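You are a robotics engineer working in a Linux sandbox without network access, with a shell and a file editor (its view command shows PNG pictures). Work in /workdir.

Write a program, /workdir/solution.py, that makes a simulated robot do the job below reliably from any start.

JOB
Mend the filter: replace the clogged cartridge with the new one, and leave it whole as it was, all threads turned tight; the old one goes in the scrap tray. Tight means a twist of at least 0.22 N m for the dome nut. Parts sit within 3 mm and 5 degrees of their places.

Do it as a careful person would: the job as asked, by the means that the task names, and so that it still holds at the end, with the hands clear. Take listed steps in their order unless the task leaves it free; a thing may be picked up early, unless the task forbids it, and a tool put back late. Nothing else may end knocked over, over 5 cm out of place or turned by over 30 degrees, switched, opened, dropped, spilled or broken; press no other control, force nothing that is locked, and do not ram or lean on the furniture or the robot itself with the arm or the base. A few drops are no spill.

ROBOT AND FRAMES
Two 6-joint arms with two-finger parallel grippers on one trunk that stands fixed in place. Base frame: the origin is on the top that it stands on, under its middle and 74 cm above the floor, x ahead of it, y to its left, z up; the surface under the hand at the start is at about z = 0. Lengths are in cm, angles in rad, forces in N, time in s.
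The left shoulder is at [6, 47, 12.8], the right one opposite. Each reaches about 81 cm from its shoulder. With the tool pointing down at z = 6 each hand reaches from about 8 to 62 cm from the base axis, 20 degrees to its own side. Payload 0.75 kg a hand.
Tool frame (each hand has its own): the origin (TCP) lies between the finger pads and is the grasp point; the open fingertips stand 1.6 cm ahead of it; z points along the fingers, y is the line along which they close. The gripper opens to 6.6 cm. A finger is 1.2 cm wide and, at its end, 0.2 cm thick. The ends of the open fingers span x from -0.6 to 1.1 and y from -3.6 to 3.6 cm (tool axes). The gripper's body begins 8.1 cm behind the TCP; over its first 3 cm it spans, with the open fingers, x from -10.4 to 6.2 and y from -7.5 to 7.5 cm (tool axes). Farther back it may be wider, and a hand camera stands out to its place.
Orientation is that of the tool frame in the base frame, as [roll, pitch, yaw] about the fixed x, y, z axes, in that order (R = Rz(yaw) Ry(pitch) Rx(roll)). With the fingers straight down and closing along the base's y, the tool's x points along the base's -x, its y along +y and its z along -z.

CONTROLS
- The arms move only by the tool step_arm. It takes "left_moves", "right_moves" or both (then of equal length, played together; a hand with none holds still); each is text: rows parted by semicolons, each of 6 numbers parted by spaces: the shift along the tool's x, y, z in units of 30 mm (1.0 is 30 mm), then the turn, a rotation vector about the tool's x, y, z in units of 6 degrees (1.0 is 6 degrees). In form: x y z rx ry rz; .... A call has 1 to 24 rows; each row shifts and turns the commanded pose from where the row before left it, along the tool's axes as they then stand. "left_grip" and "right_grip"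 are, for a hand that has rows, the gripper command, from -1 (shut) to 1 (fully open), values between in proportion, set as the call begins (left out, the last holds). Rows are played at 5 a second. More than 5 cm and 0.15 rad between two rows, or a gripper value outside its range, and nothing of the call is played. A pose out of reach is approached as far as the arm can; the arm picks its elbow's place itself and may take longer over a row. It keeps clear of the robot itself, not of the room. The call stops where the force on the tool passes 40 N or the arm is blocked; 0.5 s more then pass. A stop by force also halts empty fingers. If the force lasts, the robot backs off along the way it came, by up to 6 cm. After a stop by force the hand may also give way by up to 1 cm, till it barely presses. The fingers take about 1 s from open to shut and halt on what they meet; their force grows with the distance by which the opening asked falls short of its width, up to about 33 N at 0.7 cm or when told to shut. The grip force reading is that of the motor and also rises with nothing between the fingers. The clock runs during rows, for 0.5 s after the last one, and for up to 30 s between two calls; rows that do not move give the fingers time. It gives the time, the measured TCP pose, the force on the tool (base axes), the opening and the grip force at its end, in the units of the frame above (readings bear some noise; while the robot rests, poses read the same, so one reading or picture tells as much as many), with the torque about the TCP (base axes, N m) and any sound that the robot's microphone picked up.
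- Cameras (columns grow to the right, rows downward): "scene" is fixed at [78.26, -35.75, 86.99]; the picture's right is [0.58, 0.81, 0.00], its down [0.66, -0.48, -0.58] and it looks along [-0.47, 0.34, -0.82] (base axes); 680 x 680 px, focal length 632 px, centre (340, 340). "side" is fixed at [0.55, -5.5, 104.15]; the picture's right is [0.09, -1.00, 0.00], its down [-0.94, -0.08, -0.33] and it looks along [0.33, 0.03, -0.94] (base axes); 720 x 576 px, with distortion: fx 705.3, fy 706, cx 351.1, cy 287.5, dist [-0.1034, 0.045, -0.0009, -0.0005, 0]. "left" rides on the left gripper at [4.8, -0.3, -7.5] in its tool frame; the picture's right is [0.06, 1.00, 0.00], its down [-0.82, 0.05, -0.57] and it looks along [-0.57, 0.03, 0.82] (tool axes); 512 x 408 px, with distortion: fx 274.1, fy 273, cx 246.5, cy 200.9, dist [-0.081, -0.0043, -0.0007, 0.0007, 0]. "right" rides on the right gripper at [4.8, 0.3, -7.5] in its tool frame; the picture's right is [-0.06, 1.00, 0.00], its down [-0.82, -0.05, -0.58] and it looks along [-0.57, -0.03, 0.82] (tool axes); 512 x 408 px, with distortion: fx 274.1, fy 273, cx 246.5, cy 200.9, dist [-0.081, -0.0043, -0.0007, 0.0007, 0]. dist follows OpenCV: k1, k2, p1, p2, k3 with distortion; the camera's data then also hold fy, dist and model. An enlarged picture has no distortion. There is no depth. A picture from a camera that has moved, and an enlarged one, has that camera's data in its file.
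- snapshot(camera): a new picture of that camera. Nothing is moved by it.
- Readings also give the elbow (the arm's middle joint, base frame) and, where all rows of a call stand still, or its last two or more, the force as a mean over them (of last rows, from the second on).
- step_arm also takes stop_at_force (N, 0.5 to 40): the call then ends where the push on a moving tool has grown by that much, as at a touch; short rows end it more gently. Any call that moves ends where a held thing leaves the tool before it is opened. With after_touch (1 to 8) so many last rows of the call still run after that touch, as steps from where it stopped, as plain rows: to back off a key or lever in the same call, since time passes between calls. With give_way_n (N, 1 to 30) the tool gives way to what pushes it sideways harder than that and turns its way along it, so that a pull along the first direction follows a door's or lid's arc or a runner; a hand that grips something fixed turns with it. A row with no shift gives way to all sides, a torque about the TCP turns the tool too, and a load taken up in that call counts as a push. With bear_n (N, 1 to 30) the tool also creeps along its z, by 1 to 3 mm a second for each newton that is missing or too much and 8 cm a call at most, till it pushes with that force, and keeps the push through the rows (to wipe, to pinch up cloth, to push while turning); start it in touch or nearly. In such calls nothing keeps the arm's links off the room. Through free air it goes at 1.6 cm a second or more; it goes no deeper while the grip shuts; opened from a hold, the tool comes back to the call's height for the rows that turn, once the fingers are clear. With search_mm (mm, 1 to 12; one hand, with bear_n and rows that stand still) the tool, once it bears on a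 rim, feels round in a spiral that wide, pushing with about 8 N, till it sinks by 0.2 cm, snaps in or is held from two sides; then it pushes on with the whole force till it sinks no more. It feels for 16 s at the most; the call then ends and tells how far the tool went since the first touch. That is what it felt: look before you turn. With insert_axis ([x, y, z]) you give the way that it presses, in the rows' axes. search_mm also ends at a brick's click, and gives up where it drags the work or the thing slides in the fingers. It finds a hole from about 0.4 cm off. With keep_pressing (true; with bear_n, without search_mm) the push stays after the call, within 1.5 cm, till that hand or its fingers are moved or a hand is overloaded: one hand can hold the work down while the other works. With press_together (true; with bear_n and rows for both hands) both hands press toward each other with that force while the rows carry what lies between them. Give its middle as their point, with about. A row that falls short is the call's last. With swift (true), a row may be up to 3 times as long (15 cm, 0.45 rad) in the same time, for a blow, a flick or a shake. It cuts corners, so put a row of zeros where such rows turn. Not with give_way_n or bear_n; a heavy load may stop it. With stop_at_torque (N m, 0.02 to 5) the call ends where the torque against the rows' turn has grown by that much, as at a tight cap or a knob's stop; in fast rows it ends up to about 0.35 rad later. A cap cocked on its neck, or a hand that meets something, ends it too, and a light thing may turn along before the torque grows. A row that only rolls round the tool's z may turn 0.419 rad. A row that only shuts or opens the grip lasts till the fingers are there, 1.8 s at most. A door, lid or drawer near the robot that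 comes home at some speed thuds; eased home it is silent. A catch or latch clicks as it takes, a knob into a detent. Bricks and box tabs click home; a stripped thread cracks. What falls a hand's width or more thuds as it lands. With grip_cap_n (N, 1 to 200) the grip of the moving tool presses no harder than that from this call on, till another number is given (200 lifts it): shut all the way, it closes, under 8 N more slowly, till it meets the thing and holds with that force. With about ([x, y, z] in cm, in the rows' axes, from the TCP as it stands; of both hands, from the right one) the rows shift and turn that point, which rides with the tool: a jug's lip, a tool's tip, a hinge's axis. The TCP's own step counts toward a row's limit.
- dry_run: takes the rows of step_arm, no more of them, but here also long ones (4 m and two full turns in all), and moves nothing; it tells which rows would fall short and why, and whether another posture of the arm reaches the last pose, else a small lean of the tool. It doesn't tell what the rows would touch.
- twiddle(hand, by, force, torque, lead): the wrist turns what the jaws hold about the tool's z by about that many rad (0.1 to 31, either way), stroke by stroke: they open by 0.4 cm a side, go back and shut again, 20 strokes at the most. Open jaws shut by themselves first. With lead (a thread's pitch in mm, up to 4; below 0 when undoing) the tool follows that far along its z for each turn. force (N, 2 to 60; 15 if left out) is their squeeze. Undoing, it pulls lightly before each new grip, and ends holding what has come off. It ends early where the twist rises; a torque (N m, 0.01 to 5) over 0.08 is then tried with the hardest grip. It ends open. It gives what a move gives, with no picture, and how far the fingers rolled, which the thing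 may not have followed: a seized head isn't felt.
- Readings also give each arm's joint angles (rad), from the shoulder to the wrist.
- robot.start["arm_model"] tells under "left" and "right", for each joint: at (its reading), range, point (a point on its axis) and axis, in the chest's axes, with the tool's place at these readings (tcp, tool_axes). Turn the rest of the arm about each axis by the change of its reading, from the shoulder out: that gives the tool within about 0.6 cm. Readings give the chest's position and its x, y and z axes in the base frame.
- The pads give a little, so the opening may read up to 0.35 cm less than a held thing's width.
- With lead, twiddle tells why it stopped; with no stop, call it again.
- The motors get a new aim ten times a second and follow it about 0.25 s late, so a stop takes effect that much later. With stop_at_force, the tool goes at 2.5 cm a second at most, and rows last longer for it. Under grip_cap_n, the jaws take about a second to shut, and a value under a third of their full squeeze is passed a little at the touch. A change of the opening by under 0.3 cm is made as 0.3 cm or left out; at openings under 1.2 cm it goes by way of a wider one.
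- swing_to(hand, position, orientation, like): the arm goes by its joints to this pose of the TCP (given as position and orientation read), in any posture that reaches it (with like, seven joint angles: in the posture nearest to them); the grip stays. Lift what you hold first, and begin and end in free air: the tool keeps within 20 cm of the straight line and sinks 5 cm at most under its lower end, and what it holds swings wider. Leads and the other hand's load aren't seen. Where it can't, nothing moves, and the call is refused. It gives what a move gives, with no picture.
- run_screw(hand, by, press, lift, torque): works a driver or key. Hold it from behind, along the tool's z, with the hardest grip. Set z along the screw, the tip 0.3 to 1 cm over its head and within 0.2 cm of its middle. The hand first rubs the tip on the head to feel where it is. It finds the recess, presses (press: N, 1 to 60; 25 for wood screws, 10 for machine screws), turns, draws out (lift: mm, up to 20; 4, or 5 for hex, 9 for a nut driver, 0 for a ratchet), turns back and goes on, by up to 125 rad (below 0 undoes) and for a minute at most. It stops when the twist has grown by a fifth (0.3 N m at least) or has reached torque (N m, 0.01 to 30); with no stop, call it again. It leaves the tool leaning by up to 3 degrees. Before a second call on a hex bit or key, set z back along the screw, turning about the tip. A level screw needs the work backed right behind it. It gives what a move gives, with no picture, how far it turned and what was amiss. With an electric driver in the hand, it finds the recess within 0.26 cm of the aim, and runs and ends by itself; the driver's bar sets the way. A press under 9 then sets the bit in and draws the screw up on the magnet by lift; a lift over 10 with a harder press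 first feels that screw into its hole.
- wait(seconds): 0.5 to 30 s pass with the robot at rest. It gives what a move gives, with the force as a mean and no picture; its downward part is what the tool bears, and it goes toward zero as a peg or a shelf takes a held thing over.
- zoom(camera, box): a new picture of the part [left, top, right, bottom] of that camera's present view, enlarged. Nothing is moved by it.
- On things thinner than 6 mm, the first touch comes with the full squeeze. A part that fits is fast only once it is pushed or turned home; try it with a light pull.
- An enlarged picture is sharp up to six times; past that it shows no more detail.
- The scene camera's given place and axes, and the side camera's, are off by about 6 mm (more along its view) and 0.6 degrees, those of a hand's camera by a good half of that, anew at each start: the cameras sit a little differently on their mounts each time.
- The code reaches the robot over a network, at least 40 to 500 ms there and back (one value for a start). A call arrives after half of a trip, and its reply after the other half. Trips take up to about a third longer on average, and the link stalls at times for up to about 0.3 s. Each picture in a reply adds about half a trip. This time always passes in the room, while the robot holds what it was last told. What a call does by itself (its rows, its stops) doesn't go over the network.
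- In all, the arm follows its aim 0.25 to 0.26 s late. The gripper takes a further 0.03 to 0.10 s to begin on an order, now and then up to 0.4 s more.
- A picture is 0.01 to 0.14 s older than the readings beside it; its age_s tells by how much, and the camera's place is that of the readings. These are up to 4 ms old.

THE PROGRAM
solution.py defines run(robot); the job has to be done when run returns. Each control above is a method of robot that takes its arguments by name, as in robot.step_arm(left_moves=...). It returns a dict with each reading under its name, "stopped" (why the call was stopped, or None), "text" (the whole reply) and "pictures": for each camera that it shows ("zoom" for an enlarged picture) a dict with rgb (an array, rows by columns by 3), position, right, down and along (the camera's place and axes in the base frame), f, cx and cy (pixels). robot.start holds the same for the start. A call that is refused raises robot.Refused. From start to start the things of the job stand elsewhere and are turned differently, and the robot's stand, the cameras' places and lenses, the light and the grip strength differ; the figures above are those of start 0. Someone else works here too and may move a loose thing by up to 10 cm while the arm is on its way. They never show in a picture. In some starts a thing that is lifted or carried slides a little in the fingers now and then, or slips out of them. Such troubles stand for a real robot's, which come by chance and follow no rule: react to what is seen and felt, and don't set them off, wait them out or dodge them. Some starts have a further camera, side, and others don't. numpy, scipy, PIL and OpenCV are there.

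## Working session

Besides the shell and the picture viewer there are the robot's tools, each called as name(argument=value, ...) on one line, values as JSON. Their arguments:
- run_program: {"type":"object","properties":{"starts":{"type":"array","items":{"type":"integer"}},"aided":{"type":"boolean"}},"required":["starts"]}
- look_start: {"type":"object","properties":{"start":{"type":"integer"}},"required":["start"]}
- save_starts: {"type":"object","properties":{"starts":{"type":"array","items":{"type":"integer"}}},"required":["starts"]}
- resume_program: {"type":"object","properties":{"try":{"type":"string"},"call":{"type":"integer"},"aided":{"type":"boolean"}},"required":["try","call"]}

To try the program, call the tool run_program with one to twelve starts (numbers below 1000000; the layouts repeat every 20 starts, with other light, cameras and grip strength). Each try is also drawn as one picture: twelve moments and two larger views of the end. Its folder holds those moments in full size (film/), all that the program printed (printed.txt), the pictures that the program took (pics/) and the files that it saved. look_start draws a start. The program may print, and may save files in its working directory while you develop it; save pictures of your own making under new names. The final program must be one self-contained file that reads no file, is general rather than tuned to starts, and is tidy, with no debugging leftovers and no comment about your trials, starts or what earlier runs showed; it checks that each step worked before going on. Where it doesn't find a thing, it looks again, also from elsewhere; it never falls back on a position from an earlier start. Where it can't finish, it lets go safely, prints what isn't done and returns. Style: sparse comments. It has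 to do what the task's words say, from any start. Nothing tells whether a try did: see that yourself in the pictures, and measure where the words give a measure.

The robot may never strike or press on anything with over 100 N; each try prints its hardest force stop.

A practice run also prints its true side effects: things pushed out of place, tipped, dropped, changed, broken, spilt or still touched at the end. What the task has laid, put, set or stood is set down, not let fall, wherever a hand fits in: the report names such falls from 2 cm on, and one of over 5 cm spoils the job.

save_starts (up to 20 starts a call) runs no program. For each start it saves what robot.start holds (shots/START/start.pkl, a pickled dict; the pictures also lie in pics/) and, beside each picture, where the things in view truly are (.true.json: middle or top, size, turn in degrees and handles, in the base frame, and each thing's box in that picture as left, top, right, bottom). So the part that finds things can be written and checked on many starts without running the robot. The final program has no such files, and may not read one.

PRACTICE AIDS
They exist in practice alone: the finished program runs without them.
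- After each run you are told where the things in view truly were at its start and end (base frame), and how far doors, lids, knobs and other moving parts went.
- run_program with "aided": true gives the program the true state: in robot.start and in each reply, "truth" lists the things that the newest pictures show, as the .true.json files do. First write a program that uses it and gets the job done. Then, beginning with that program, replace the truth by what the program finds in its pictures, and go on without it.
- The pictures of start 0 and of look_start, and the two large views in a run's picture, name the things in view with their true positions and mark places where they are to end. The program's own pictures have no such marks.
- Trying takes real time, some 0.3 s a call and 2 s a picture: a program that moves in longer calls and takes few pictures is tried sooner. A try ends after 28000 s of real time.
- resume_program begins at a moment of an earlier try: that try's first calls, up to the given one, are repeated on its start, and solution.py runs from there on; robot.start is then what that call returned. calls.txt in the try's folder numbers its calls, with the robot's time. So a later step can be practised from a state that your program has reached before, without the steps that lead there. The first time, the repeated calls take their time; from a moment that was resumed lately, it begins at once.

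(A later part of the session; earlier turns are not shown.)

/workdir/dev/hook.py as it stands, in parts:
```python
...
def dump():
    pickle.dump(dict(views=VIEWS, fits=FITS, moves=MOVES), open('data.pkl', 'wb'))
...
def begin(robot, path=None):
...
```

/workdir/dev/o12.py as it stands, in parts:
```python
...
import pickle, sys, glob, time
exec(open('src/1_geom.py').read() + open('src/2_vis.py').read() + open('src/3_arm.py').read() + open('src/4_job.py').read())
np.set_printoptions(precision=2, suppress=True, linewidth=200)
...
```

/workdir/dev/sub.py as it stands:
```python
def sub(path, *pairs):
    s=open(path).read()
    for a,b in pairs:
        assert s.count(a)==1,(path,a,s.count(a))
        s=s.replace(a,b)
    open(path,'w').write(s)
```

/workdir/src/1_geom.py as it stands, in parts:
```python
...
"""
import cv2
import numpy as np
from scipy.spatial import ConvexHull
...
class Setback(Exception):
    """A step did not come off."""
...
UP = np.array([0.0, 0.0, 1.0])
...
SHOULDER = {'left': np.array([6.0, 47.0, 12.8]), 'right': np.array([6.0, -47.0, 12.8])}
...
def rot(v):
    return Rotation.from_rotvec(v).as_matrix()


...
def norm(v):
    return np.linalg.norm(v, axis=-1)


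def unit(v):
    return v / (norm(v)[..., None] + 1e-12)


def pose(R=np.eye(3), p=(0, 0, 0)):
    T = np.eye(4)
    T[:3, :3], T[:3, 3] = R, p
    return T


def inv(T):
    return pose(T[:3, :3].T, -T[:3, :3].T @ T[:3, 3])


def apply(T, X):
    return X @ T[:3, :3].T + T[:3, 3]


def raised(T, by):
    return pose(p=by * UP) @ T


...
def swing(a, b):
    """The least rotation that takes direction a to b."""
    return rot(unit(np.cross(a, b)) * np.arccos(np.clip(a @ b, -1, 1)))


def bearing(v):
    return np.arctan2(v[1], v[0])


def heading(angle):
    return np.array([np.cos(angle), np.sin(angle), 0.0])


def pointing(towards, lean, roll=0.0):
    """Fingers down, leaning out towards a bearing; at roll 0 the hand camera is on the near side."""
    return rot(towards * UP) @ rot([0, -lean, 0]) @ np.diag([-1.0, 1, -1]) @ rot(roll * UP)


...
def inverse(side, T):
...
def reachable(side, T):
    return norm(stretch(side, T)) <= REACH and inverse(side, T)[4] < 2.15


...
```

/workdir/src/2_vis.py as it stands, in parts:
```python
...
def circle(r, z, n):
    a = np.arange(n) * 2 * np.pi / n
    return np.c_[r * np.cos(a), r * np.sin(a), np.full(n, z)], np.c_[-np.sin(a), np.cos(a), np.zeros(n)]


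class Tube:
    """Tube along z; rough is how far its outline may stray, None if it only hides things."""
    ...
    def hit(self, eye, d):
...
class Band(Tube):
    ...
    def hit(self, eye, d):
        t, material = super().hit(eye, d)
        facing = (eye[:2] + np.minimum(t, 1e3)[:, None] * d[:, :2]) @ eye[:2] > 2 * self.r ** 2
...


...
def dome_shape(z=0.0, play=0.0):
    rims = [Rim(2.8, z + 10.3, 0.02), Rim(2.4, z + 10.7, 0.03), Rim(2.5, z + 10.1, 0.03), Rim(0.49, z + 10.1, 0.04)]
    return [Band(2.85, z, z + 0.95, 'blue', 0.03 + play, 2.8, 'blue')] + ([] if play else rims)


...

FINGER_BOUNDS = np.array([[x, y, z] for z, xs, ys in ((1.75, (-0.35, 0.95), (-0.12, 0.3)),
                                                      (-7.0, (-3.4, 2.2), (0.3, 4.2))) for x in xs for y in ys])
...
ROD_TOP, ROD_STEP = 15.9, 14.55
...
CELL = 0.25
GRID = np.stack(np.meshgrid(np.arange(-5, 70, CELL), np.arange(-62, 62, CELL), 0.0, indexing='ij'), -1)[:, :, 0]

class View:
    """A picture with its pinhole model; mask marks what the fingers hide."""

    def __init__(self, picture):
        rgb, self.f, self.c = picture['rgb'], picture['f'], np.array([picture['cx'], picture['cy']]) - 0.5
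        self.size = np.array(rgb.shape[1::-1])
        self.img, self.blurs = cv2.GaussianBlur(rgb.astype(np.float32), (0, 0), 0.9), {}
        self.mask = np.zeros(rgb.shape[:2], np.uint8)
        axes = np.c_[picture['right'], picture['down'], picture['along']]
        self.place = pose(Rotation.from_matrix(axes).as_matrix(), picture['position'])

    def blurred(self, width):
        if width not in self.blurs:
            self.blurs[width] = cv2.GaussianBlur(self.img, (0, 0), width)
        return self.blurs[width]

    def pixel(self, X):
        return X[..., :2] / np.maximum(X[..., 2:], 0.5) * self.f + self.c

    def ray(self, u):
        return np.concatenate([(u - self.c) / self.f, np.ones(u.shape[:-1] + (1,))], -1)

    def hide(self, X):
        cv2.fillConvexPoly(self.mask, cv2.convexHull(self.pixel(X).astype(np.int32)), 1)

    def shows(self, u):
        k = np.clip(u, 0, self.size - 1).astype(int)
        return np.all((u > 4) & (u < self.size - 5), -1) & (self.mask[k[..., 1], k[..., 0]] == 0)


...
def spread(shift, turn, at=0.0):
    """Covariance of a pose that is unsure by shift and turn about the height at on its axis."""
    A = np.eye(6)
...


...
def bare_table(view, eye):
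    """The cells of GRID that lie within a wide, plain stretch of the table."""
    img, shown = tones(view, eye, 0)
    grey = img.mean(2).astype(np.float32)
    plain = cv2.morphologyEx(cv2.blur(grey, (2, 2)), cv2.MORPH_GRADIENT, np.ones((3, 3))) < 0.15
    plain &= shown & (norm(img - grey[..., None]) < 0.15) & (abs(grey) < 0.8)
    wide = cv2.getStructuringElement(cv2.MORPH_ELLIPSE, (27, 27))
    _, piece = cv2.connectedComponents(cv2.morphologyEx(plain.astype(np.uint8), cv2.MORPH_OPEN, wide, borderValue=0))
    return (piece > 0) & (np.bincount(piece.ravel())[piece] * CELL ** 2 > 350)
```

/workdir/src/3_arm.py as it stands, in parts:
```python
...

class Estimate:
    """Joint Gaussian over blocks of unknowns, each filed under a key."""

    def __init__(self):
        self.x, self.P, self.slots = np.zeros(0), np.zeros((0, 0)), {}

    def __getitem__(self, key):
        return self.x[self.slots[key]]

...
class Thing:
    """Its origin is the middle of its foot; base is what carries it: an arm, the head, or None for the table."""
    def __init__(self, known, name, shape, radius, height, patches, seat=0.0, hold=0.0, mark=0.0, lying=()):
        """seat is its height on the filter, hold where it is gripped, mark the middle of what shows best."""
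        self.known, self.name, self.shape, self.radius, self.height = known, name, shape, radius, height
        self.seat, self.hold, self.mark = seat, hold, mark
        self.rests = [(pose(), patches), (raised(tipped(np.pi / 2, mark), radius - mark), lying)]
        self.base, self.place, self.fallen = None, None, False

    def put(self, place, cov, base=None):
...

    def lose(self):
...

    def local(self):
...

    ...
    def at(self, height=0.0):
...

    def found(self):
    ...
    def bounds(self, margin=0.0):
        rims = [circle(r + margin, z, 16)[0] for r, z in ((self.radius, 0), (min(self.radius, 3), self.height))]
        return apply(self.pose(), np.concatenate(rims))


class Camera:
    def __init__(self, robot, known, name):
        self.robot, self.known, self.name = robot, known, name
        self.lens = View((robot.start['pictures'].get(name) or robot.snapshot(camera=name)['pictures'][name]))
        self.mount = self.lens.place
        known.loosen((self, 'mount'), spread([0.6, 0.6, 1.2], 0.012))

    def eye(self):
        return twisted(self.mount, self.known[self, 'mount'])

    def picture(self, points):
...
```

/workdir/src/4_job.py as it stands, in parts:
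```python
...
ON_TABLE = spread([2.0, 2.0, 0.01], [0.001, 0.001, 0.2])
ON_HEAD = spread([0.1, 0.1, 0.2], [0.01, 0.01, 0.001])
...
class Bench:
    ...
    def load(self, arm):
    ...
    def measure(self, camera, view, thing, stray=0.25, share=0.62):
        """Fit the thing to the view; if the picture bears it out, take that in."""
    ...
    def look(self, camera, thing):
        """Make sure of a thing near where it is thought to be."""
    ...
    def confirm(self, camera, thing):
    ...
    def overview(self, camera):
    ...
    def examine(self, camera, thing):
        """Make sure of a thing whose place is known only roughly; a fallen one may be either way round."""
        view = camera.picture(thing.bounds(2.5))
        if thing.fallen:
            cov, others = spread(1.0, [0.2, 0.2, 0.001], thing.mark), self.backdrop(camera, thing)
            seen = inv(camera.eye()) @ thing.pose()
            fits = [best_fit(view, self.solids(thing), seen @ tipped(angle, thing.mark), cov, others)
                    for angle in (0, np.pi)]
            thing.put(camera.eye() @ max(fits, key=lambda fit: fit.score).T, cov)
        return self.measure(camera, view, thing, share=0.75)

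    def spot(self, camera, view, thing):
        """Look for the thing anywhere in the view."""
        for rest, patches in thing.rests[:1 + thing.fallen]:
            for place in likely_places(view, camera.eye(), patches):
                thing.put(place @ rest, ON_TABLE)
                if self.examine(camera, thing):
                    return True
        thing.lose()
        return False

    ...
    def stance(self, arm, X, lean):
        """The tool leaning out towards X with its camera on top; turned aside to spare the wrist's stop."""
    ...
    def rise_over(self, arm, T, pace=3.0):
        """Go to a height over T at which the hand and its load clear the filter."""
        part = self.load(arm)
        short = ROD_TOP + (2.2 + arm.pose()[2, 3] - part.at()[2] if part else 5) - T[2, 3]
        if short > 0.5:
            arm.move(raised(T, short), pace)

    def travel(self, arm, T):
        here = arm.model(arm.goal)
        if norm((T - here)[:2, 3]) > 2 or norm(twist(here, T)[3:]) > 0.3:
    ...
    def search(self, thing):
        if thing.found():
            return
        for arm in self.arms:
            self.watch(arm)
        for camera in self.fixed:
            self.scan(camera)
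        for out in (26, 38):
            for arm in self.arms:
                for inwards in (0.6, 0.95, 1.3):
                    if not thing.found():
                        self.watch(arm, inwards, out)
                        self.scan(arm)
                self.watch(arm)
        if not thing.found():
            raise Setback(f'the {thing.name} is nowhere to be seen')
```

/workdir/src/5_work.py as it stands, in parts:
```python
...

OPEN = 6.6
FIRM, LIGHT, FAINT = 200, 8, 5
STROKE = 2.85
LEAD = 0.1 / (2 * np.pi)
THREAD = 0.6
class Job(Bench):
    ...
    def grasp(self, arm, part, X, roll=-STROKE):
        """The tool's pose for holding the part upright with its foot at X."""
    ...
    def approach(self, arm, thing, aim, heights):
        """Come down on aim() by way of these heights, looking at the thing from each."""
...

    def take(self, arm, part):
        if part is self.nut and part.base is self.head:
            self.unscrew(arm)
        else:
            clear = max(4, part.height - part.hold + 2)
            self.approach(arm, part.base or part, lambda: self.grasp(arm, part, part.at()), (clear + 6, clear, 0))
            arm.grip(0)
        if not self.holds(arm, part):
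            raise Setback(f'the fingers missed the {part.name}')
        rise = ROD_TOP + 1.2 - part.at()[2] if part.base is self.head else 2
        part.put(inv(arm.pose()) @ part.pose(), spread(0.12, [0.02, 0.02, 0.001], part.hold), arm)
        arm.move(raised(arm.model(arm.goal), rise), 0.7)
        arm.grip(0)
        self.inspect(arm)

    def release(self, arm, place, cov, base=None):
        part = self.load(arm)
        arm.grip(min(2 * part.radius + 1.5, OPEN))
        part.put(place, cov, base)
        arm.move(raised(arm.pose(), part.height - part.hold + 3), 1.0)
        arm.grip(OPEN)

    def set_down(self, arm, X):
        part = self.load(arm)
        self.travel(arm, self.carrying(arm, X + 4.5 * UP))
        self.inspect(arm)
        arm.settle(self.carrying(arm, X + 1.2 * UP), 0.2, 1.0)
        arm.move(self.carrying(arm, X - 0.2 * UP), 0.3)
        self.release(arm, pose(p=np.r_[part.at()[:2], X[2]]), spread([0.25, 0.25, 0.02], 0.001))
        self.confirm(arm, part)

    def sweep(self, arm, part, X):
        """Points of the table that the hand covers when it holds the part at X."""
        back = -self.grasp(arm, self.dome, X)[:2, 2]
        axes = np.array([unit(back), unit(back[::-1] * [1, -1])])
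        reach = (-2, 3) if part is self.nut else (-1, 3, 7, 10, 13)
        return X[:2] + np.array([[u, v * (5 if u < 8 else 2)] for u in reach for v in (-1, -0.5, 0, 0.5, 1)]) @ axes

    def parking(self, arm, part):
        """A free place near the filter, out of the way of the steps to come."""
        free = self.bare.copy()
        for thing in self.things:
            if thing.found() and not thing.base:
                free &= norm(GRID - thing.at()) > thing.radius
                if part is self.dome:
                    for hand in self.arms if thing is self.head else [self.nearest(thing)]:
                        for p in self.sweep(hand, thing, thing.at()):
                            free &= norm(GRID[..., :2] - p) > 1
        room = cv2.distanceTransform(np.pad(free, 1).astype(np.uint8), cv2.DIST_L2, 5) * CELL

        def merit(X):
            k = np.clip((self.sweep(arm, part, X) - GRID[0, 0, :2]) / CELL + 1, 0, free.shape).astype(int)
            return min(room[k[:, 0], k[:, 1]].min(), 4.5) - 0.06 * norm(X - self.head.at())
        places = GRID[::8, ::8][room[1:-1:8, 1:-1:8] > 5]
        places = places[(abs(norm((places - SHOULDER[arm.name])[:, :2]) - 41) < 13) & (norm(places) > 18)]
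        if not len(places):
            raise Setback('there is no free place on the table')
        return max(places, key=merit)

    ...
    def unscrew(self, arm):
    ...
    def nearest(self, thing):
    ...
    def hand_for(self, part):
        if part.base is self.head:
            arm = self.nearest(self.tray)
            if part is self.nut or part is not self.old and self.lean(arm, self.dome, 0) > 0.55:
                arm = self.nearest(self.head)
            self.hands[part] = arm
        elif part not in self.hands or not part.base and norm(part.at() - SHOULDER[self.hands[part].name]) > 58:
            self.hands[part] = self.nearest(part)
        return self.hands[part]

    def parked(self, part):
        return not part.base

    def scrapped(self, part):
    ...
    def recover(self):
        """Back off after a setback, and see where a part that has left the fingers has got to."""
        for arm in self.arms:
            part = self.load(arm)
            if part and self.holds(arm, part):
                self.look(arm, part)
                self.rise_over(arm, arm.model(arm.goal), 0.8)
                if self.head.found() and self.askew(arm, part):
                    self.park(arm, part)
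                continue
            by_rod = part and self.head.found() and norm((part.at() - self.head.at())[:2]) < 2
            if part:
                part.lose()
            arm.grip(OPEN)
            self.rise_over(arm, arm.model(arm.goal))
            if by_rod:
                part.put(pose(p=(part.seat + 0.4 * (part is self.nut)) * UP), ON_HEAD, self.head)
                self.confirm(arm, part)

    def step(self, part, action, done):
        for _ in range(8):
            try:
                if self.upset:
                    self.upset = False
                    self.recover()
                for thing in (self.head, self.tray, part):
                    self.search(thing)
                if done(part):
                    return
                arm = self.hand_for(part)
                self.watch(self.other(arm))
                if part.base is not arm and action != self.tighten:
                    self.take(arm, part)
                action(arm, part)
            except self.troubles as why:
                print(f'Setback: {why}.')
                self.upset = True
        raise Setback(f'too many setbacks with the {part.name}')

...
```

View /workdir/my/a34.png

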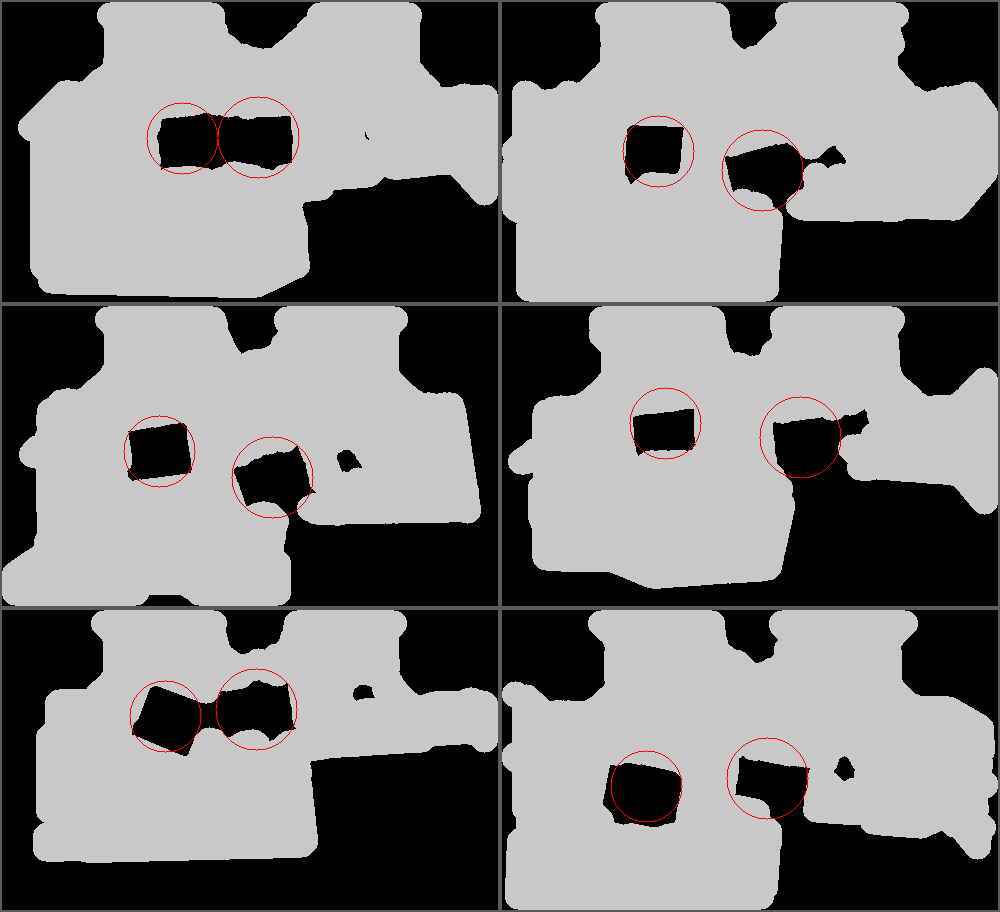

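```bash
cd /workdir; cp -r src old/src_e; python3 - <<'E'
import sys; sys.path.insert(0,'dev')
from sub import sub
sub('src/1_geom.py',
('''def bearing(v):''','''def incline(axis, tilt):
    """The least rotation that brings a direction to that angle from the vertical."""
    return swing(axis, np.cos(tilt) * UP + np.sin(tilt) * heading(bearing(axis)))


def bearing(v):'''))
sub('src/2_vis.py',
("z + 0.95, 'blue', 0.03 + play","z + 1.2, 'blue', 0.03 + play"),
('''FINGER_BOUNDS = np''','''def hand_points(opening):
    """Points in layers through the fingers, the camera with its bracket, the gripper's body and the wrist."""
    y = opening / 2
    layers = ((1.6, -0.2, 0.8, y, y + 0.2), (0, -0.7, 1, y, y + 0.7), (-1.5, -1.3, 1.3, y, y + 1.5),
              (-4, -2, 2, y, y + 3), (-5.7, -10.4, 6.5, 0, 2.5), (-7, -4, 4, 0, 7.5), (-14, -5, 5, 0, 5),
              (-20, -5, 5, 0, 5), (-26, -6, 6, 0, 6))
    return np.array([[x, s * y, z] for z, x0, x1, y0, y1 in layers
                     for x in np.linspace(x0, x1, 12) for y in np.linspace(y0, y1, 6) for s in (-1, 1)])


FINGER_BOUNDS = np'''),
('''class View:''','''def at_cells(values, X):
    """The values of a map over GRID under these points."""
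    k = np.clip((X[..., :2] - GRID[0, 0, :2]) / CELL + 0.5, 0, np.array(values.shape) - 1).astype(int)
    return values[k[..., 0], k[..., 1]]


def brush(radius):
    return cv2.getStructuringElement(cv2.MORPH_ELLIPSE, (2 * round(radius / CELL) + 1,) * 2)


class View:'''),
('''    wide = cv2.getStructuringElement(cv2.MORPH_ELLIPSE, (27, 27))
    _, piece = cv2.connectedComponents(cv2.morphologyEx(plain.astype(np.uint8), cv2.MORPH_OPEN, wide, borderValue=0))
''','''    wide = cv2.morphologyEx(plain.astype(np.uint8), cv2.MORPH_OPEN, brush(3.25), borderValue=0)
    _, piece = cv2.connectedComponents(wide)
'''))
sub('src/3_arm.py',
('''        self.base, self.place, self.fallen = None, None, False
''','''        self.opening = min(2 * radius + 1.5, OPEN)
        self.hand = hand_points(self.opening)
        self.base, self.place, self.fallen, self.mirages = None, None, False, []
'''),
('''class Estimate:''','''OPEN = 6.6


class Estimate:'''),
('''        return apply(self.pose(), np.concatenate(rims))
''','''        return apply(self.pose(), np.concatenate(rims))

    def placing(self, held):
        """The tool's pose that sets it down at the origin as upright as the hand allows, and the tilt that remains."""
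        down = pointing(0, 0, np.pi)
        for tilt in (0, 0.1, 0.2, 0.3, np.pi / 2, 1.7):
            R = incline(down @ held[:3, 2], tilt) @ down
            middle = self.height / 2 * abs(np.cos(tilt)) + self.radius * np.sin(tilt)
            T = pose(R, middle * UP - R @ apply(held, self.height / 2 * UP))
            if R[2, 2] < -0.55 and apply(T, self.hand)[:, 2].min() > 0.1:
                return T, tilt
        return pose(down, (self.radius + self.height / 2) * UP - down @ apply(held, self.height / 2 * UP)), np.pi
'''))
sub('src/4_job.py',
("        return self.measure(camera, view, thing, share=0.75)","        return self.measure(camera, view, thing, share=0.7 if thing.fallen else 0.75)"),
('''                thing.put(place @ rest, ON_TABLE)
                if self.examine(camera, thing):
''','''                thing.put(place @ rest, ON_TABLE)
                if all(norm(thing.at(thing.mark) - X) > 3 for X in thing.mirages) and self.examine(camera, thing):
'''),
('''        short = ROD_TOP + (2.2 + arm.pose()[2, 3] - part.at()[2] if part else 5) - T[2, 3]
''','''        hang = max(norm(arm.pose()[:3, 3] - part.at(z)) for z in (0, part.height)) if part else 2.8
        short = ROD_TOP + 2.2 + hang - T[2, 3]
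'''),
('''        if not thing.found():
            raise Setback(f'the {thing.name} is nowhere to be seen')
''','''        if not thing.found():
            thing.fallen, thing.mirages = thing in self.parts, []
            raise Setback(f'the {thing.name} is nowhere to be seen')

    def relief(self, part):
        """How high all else stands over each cell of GRID; what is neither bare table nor known counts as tall."""
        sky, top, strange = np.array([30, 0, 2000.0]), np.zeros(self.bare.shape), ~self.bare
        for thing in filter(Thing.found, self.things):
            strange &= norm((GRID - thing.at())[..., :2]) > thing.radius
            T = inv(thing.pose())
            solids = [Tube(thing.radius, 0, thing.height, 'table')] if thing in self.parts else self.solids(thing)
            for solid in solids * (thing is not part):
                t, _ = solid.hit(apply(T, sky), (GRID - sky).reshape(-1, 3) @ T[:3, :3].T)
                top = np.maximum(top, sky[2] * (1 - t.reshape(top.shape)))
        return top + 30 * cv2.morphologyEx(strange.astype(np.uint8), cv2.MORPH_OPEN, brush(3.5))

    def look_down(self, arm, part):
        """See from close above how a fallen part lies."""
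        X = part.at(part.mark)
        self.travel(arm, pose(self.stance(arm, X, 0.6), [*X[:2] - 4 * unit((X - SHOULDER[arm.name])[:2]), 21]))
        if not (self.examine(arm, part) or self.spot(arm, self.overview(arm), part)):
            part.mirages.append(X)
            raise Setback(f'the {part.name} is not where it seemed to be')
        T, middle = part.pose(), part.at(part.mark)
        tilt = np.arccos(np.clip(T[2, 2], -1, 1))
        level = round(2 * tilt / np.pi) * np.pi / 2
        R = incline(T[:3, 2], level if abs(tilt - level) < 0.17 else tilt) @ T[:3, :3]
        part.put(pose(R, middle - part.mark * R[:, 2]), spread(0.4, [0.08, 0.08, 0.001], part.mark))
        part.place = raised(part.place, (at_cells(self.relief(part).clip(0, 0.8), part.bounds()) - part.bounds()[:, 2]).max())
'''))
sub('src/5_work.py',
("OPEN = 6.6\n",""),
('''        part = self.load(arm)
        R, held = self.grasp(arm, part, X)[:3, :3], part.local()
''','''        part = self.load(arm)
        if part.fallen:
            T, tilt = part.placing(part.local())
            aside = (1.6 if tilt > 1 else 0.35) * np.sign(SHOULDER[arm.name][1])
            return pose(rot((bearing(X - SHOULDER[arm.name]) + aside) * UP), X) @ T
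        R, held = self.grasp(arm, part, X)[:3, :3], part.local()
'''),
('''    def take(self, arm, part):
        if part is self.nut and part.base is self.head:
            self.unscrew(arm)
''','''    def odd_grip(self, arm, part):
        """The grip on a fallen part, in its own axes, that has room and lets it be set down most nearly upright."""
        relief, lies, grips = self.relief(part), part.pose(), []
        near, wide = (cv2.dilate(relief, brush(radius)) + 0.1 for radius in (0.75, 2.5))
        for hold, lean in product((part.hold, part.height / 2, part.height - part.hold), np.arange(0, 2.6, 0.08)):
            R = pointing(0, lean, np.pi)
            plain = pose(R, hold * UP - R @ [0.2, 0, 0.9])
            placed, tilt = part.placing(inv(plain))
            for around, skew in product(np.arange(36) * np.pi / 18, (0, -0.2, 0.2)):
                grip = pose(rot(around * UP)) @ plain @ pose(rot(skew * UP))
                T = lies @ grip
                if tilt > 2 or T[2, 2] > -0.58 or abs(T[2, 1]) > 0.45 or not reachable(arm.name, T):
                    continue
                X = apply(T, part.hand)
                if abs(inverse(arm.name, T)).max() < 2.95 and (X[:, 2] > at_cells(near, X)).all():
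                    cramp = np.sqrt((X[:, 2] < at_cells(wide, X)).mean())
                    strain = abs(T[2, 1]) + 2 * abs(skew) + 0.1 * (part.hold - hold) - T[2, 2] - placed[2, 2]
                    grips.append((2 * min(tilt, 0.6) + 2 * cramp + strain, grip))
        if not grips:
            raise Setback(f'there is no room to grip the {part.name}')
        return min(grips, key=lambda entry: entry[0])[1]

    def take(self, arm, part):
        if part.fallen:
            self.look_down(arm, part)
            grip = self.odd_grip(arm, part)
            arm.grip(part.opening)
            self.approach(arm, part, lambda: part.pose() @ grip, (8, 2 + part.radius, 0))
            arm.grip(0)
        elif part is self.nut and part.base is self.head:
            self.unscrew(arm)
'''),
("        arm.grip(min(2 * part.radius + 1.5, OPEN))\n","        arm.grip(part.opening)\n"),
('''        self.release(arm, pose(p=np.r_[part.at()[:2], X[2]]), spread([0.25, 0.25, 0.02], 0.001))
''','''        part.fallen = bool(part.pose()[2, 2] < 0.7)
        place = part.pose() if part.fallen else pose(p=np.r_[part.at()[:2], X[2]])
        self.release(arm, place, spread([0.25, 0.25, 0.02], 0.001))
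'''),
('''        back = -self.grasp(arm, self.dome, X)[:2, 2]
''','''        if part.fallen:
            return X[:2] + np.concatenate([circle(r, 0, 16)[0][:, :2] for r in (5, 11)])
        back = -self.grasp(arm, self.dome, X)[:2, 2]
'''),
('''        room = cv2.distanceTransform(np.pad(free, 1).astype(np.uint8), cv2.DIST_L2, 5) * CELL

        def merit(X):
            k = np.clip((self.sweep(arm, part, X) - GRID[0, 0, :2]) / CELL + 1, 0, free.shape).astype(int)
            return min(room[k[:, 0], k[:, 1]].min(), 4.5) - 0.06 * norm(X - self.head.at())
        places = GRID[::8, ::8][room[1:-1:8, 1:-1:8] > 5]
''','''        room = cv2.distanceTransform(np.pad(free, 1).astype(np.uint8), cv2.DIST_L2, 5)[1:-1, 1:-1] * CELL

        def merit(X):
            return min(at_cells(room, self.sweep(arm, part, X)).min(), 4.5) - 0.06 * norm(X - self.head.at())
        places = GRID[::8, ::8][room[::8, ::8] > 5]
'''),
('''        elif part not in self.hands or not part.base and norm(part.at() - SHOULDER[self.hands[part].name]) > 58:
            self.hands[part] = self.nearest(part)
''','''        elif not part.base:
            if part.fallen or part not in self.hands or norm(part.at() - SHOULDER[self.hands[part].name]) > 58:
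                self.hands[part] = self.nearest(part)
'''),
("        return not part.base\n","        return not (part.base or part.fallen)\n"),
('''            if part:
                part.lose()
''','''            if part:
                part.lose()
'''),
('''                part.put(pose(p=(part.seat + 0.4 * (part is self.nut)) * UP), ON_HEAD, self.head)
                self.confirm(arm, part)
''','''                part.put(pose(p=(part.seat + 0.4 * (part is self.nut)) * UP), ON_HEAD, self.head)
            if part and not (by_rod and self.look(arm, part)):
                part.lose()
                part.fallen = True
'''),
("        for _ in range(8):\n            try:","        for _ in range(12):\n            try:"),
("                action(arm, part)\n","                (self.park if part.fallen else action)(arm, part)\n"),
)
sub('src/1_geom.py',('import cv2\n','from itertools import product\n\nimport cv2\n'))
E
cat > dev/x3.py <<'E'
_odd = Job.odd_grip
def odd_grip(self, arm, part):
    t = time.time(); g = _odd(self, arm, part); T = part.pose() @ g
    print('  GRIP', arm.name, 'z', T[:3, 2], 'y', T[:3, 1], 'q', inverse(arm.name, T), 'hold', apply(g, np.array([0.2, 0, 0.9])), 'lam %.2f' % np.arccos(-g[2, 2]), 'tilt', part.placing(inv(g))[1], '%.1fs' % (time.time() - t))
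    return g
Job.odd_grip = odd_grip
def run(robot):
    import glob
    t = robot.start['t']
    path = min(glob.glob('/workdir/runs/030_*/dropped.pkl'), key=lambda f: abs(np.subtract(pickle.load(open(f, 'rb'))['readings']['left_joint angles'], robot.start['left_joint angles'])).sum() + abs(np.subtract(pickle.load(open(f, 'rb'))['readings']['right_joint angles'], robot.start['right_joint angles'])).sum())
    print(path)
    j = begin(robot, path[len('/workdir/runs/'):-4])
    for p in j.parts: p.fallen = True
    try:
        for name in ORDER:
            part = getattr(j, name)
            try:
                j.step(part, j.park, j.parked)
            except Setback as why:
                print(f'Given up: {why}.')
    finally:
        dump(); print(' ' * 2400); print('END t', j.readings['t'])
ORDER = ['nut', 'new', 'old', 'disc', 'dome']
E
./build.sh dev/hook.py dev/full.py dev/x3.py; python3 -c "import solution"
```

```text
1577 solution.py
```

```bash
cd /workdir; grep -n "def odd_grip\|def placing\|def relief\|def look_down\|def incline\|def hand_points\|def at_cells" src/*.py; ls dev/x3.py; wc -l solution.py; python3 -c "import solution; print('ok')"; ls runs | tail -5; for s in 102 104 107 110 113 115; do grep -h "CHECKPOINT dropped" runs/030_start$s/printed.txt; done
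```

```text
src/1_geom.py:82:def incline(axis, tilt):
src/2_vis.py:143:def hand_points(opening):
src/2_vis.py:166:def at_cells(values, X):
src/3_arm.py:82:    def placing(self, held):
src/4_job.py:203:    def relief(self, part):
src/4_job.py:215:    def look_down(self, arm, part):
src/5_work.py:80:    def odd_grip(self, arm, part):
dev/x3.py
1577 solution.py
ok
030_start107
030_start110
030_start113
030_start115
031_start110
CHECKPOINT dropped call 161 t 327.3
CHECKPOINT dropped call 171 t 374.9
CHECKPOINT dropped call 164 t 347.2
CHECKPOINT dropped call 157 t 312.9
CHECKPOINT dropped call 159 t 335.7
CHECKPOINT dropped call 170 t 320.1
```

resume_program(try="030_start115", call=170, aided=true)

```text
start 115: the program ran to its end; ended at 786 s after 293 calls; force stops 0; side effects: wf old was dropped, not set down; picture: runs/032_start115/film.png
truly, at the start (base frame, cm): filter head middle [36.6, 4.4, 8.0], turned -100.0 degrees; new cartridge middle [31.0, 22.3, 4.0], turned -99.0 degrees; pressure disc middle [36.6, 4.4, 13.4], turned -100.0 degrees; filter dome middle [36.6, 4.4, 9.4], turned -100.0 degrees; dome nut middle [36.6, 4.4, 15.4], turned -100.0 degrees; clogged cartridge middle [36.6, 4.4, 8.8], turned -100.0 degrees; scrap top [38.8, -26.0, 0.4], turned -100.0 degrees; filter leaflet middle [57.8, 26.6, 13.3], turned -94.0 degrees; scrap tray middle [38.8, -26.0, 1.8], turned -100.0 degrees
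truly, at the end (base frame, cm): filter head middle [36.6, 4.4, 8.0], turned -100.0 degrees; new cartridge middle [14.5, 17.4, 4.0], turned 111.0 degrees; pressure disc middle [16.4, -14.4, 2.2], turned 60.0 degrees; filter dome middle [54.6, -46.0, 5.4], turned -120.0 degrees; dome nut middle [34.5, 41.8, 0.8], turned 84.0 degrees; clogged cartridge middle [21.8, -13.2, 1.8], turned -145.0 degrees; scrap top [39.7, -26.7, 0.4], turned -105.0 degrees; scrap tray middle [39.7, -26.7, 1.8], turned -105.0 degrees; filter leaflet middle [57.8, 26.6, 13.3], turned -94.0 degrees
.4] 0 -120.0 
DONE park dome local [ 55.04 -45.91   0.01] true rel [ 18.  -50.4  -2.6]
                                                                                                                                                                                                                                                                                                                                                                                                                                                                                                                                                                                                                                                                                                                                                                                                                                                                                                                                                                                                                                                                                                                                                                                                                                                                                                                                                                                                                                                                                                                                                                                                                                                                                                                                                                                                  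                                                                                                                                                                                                                                                                                                                                                                                                                                                                                                                                                                                                                                                                                              
END t 786.1
```

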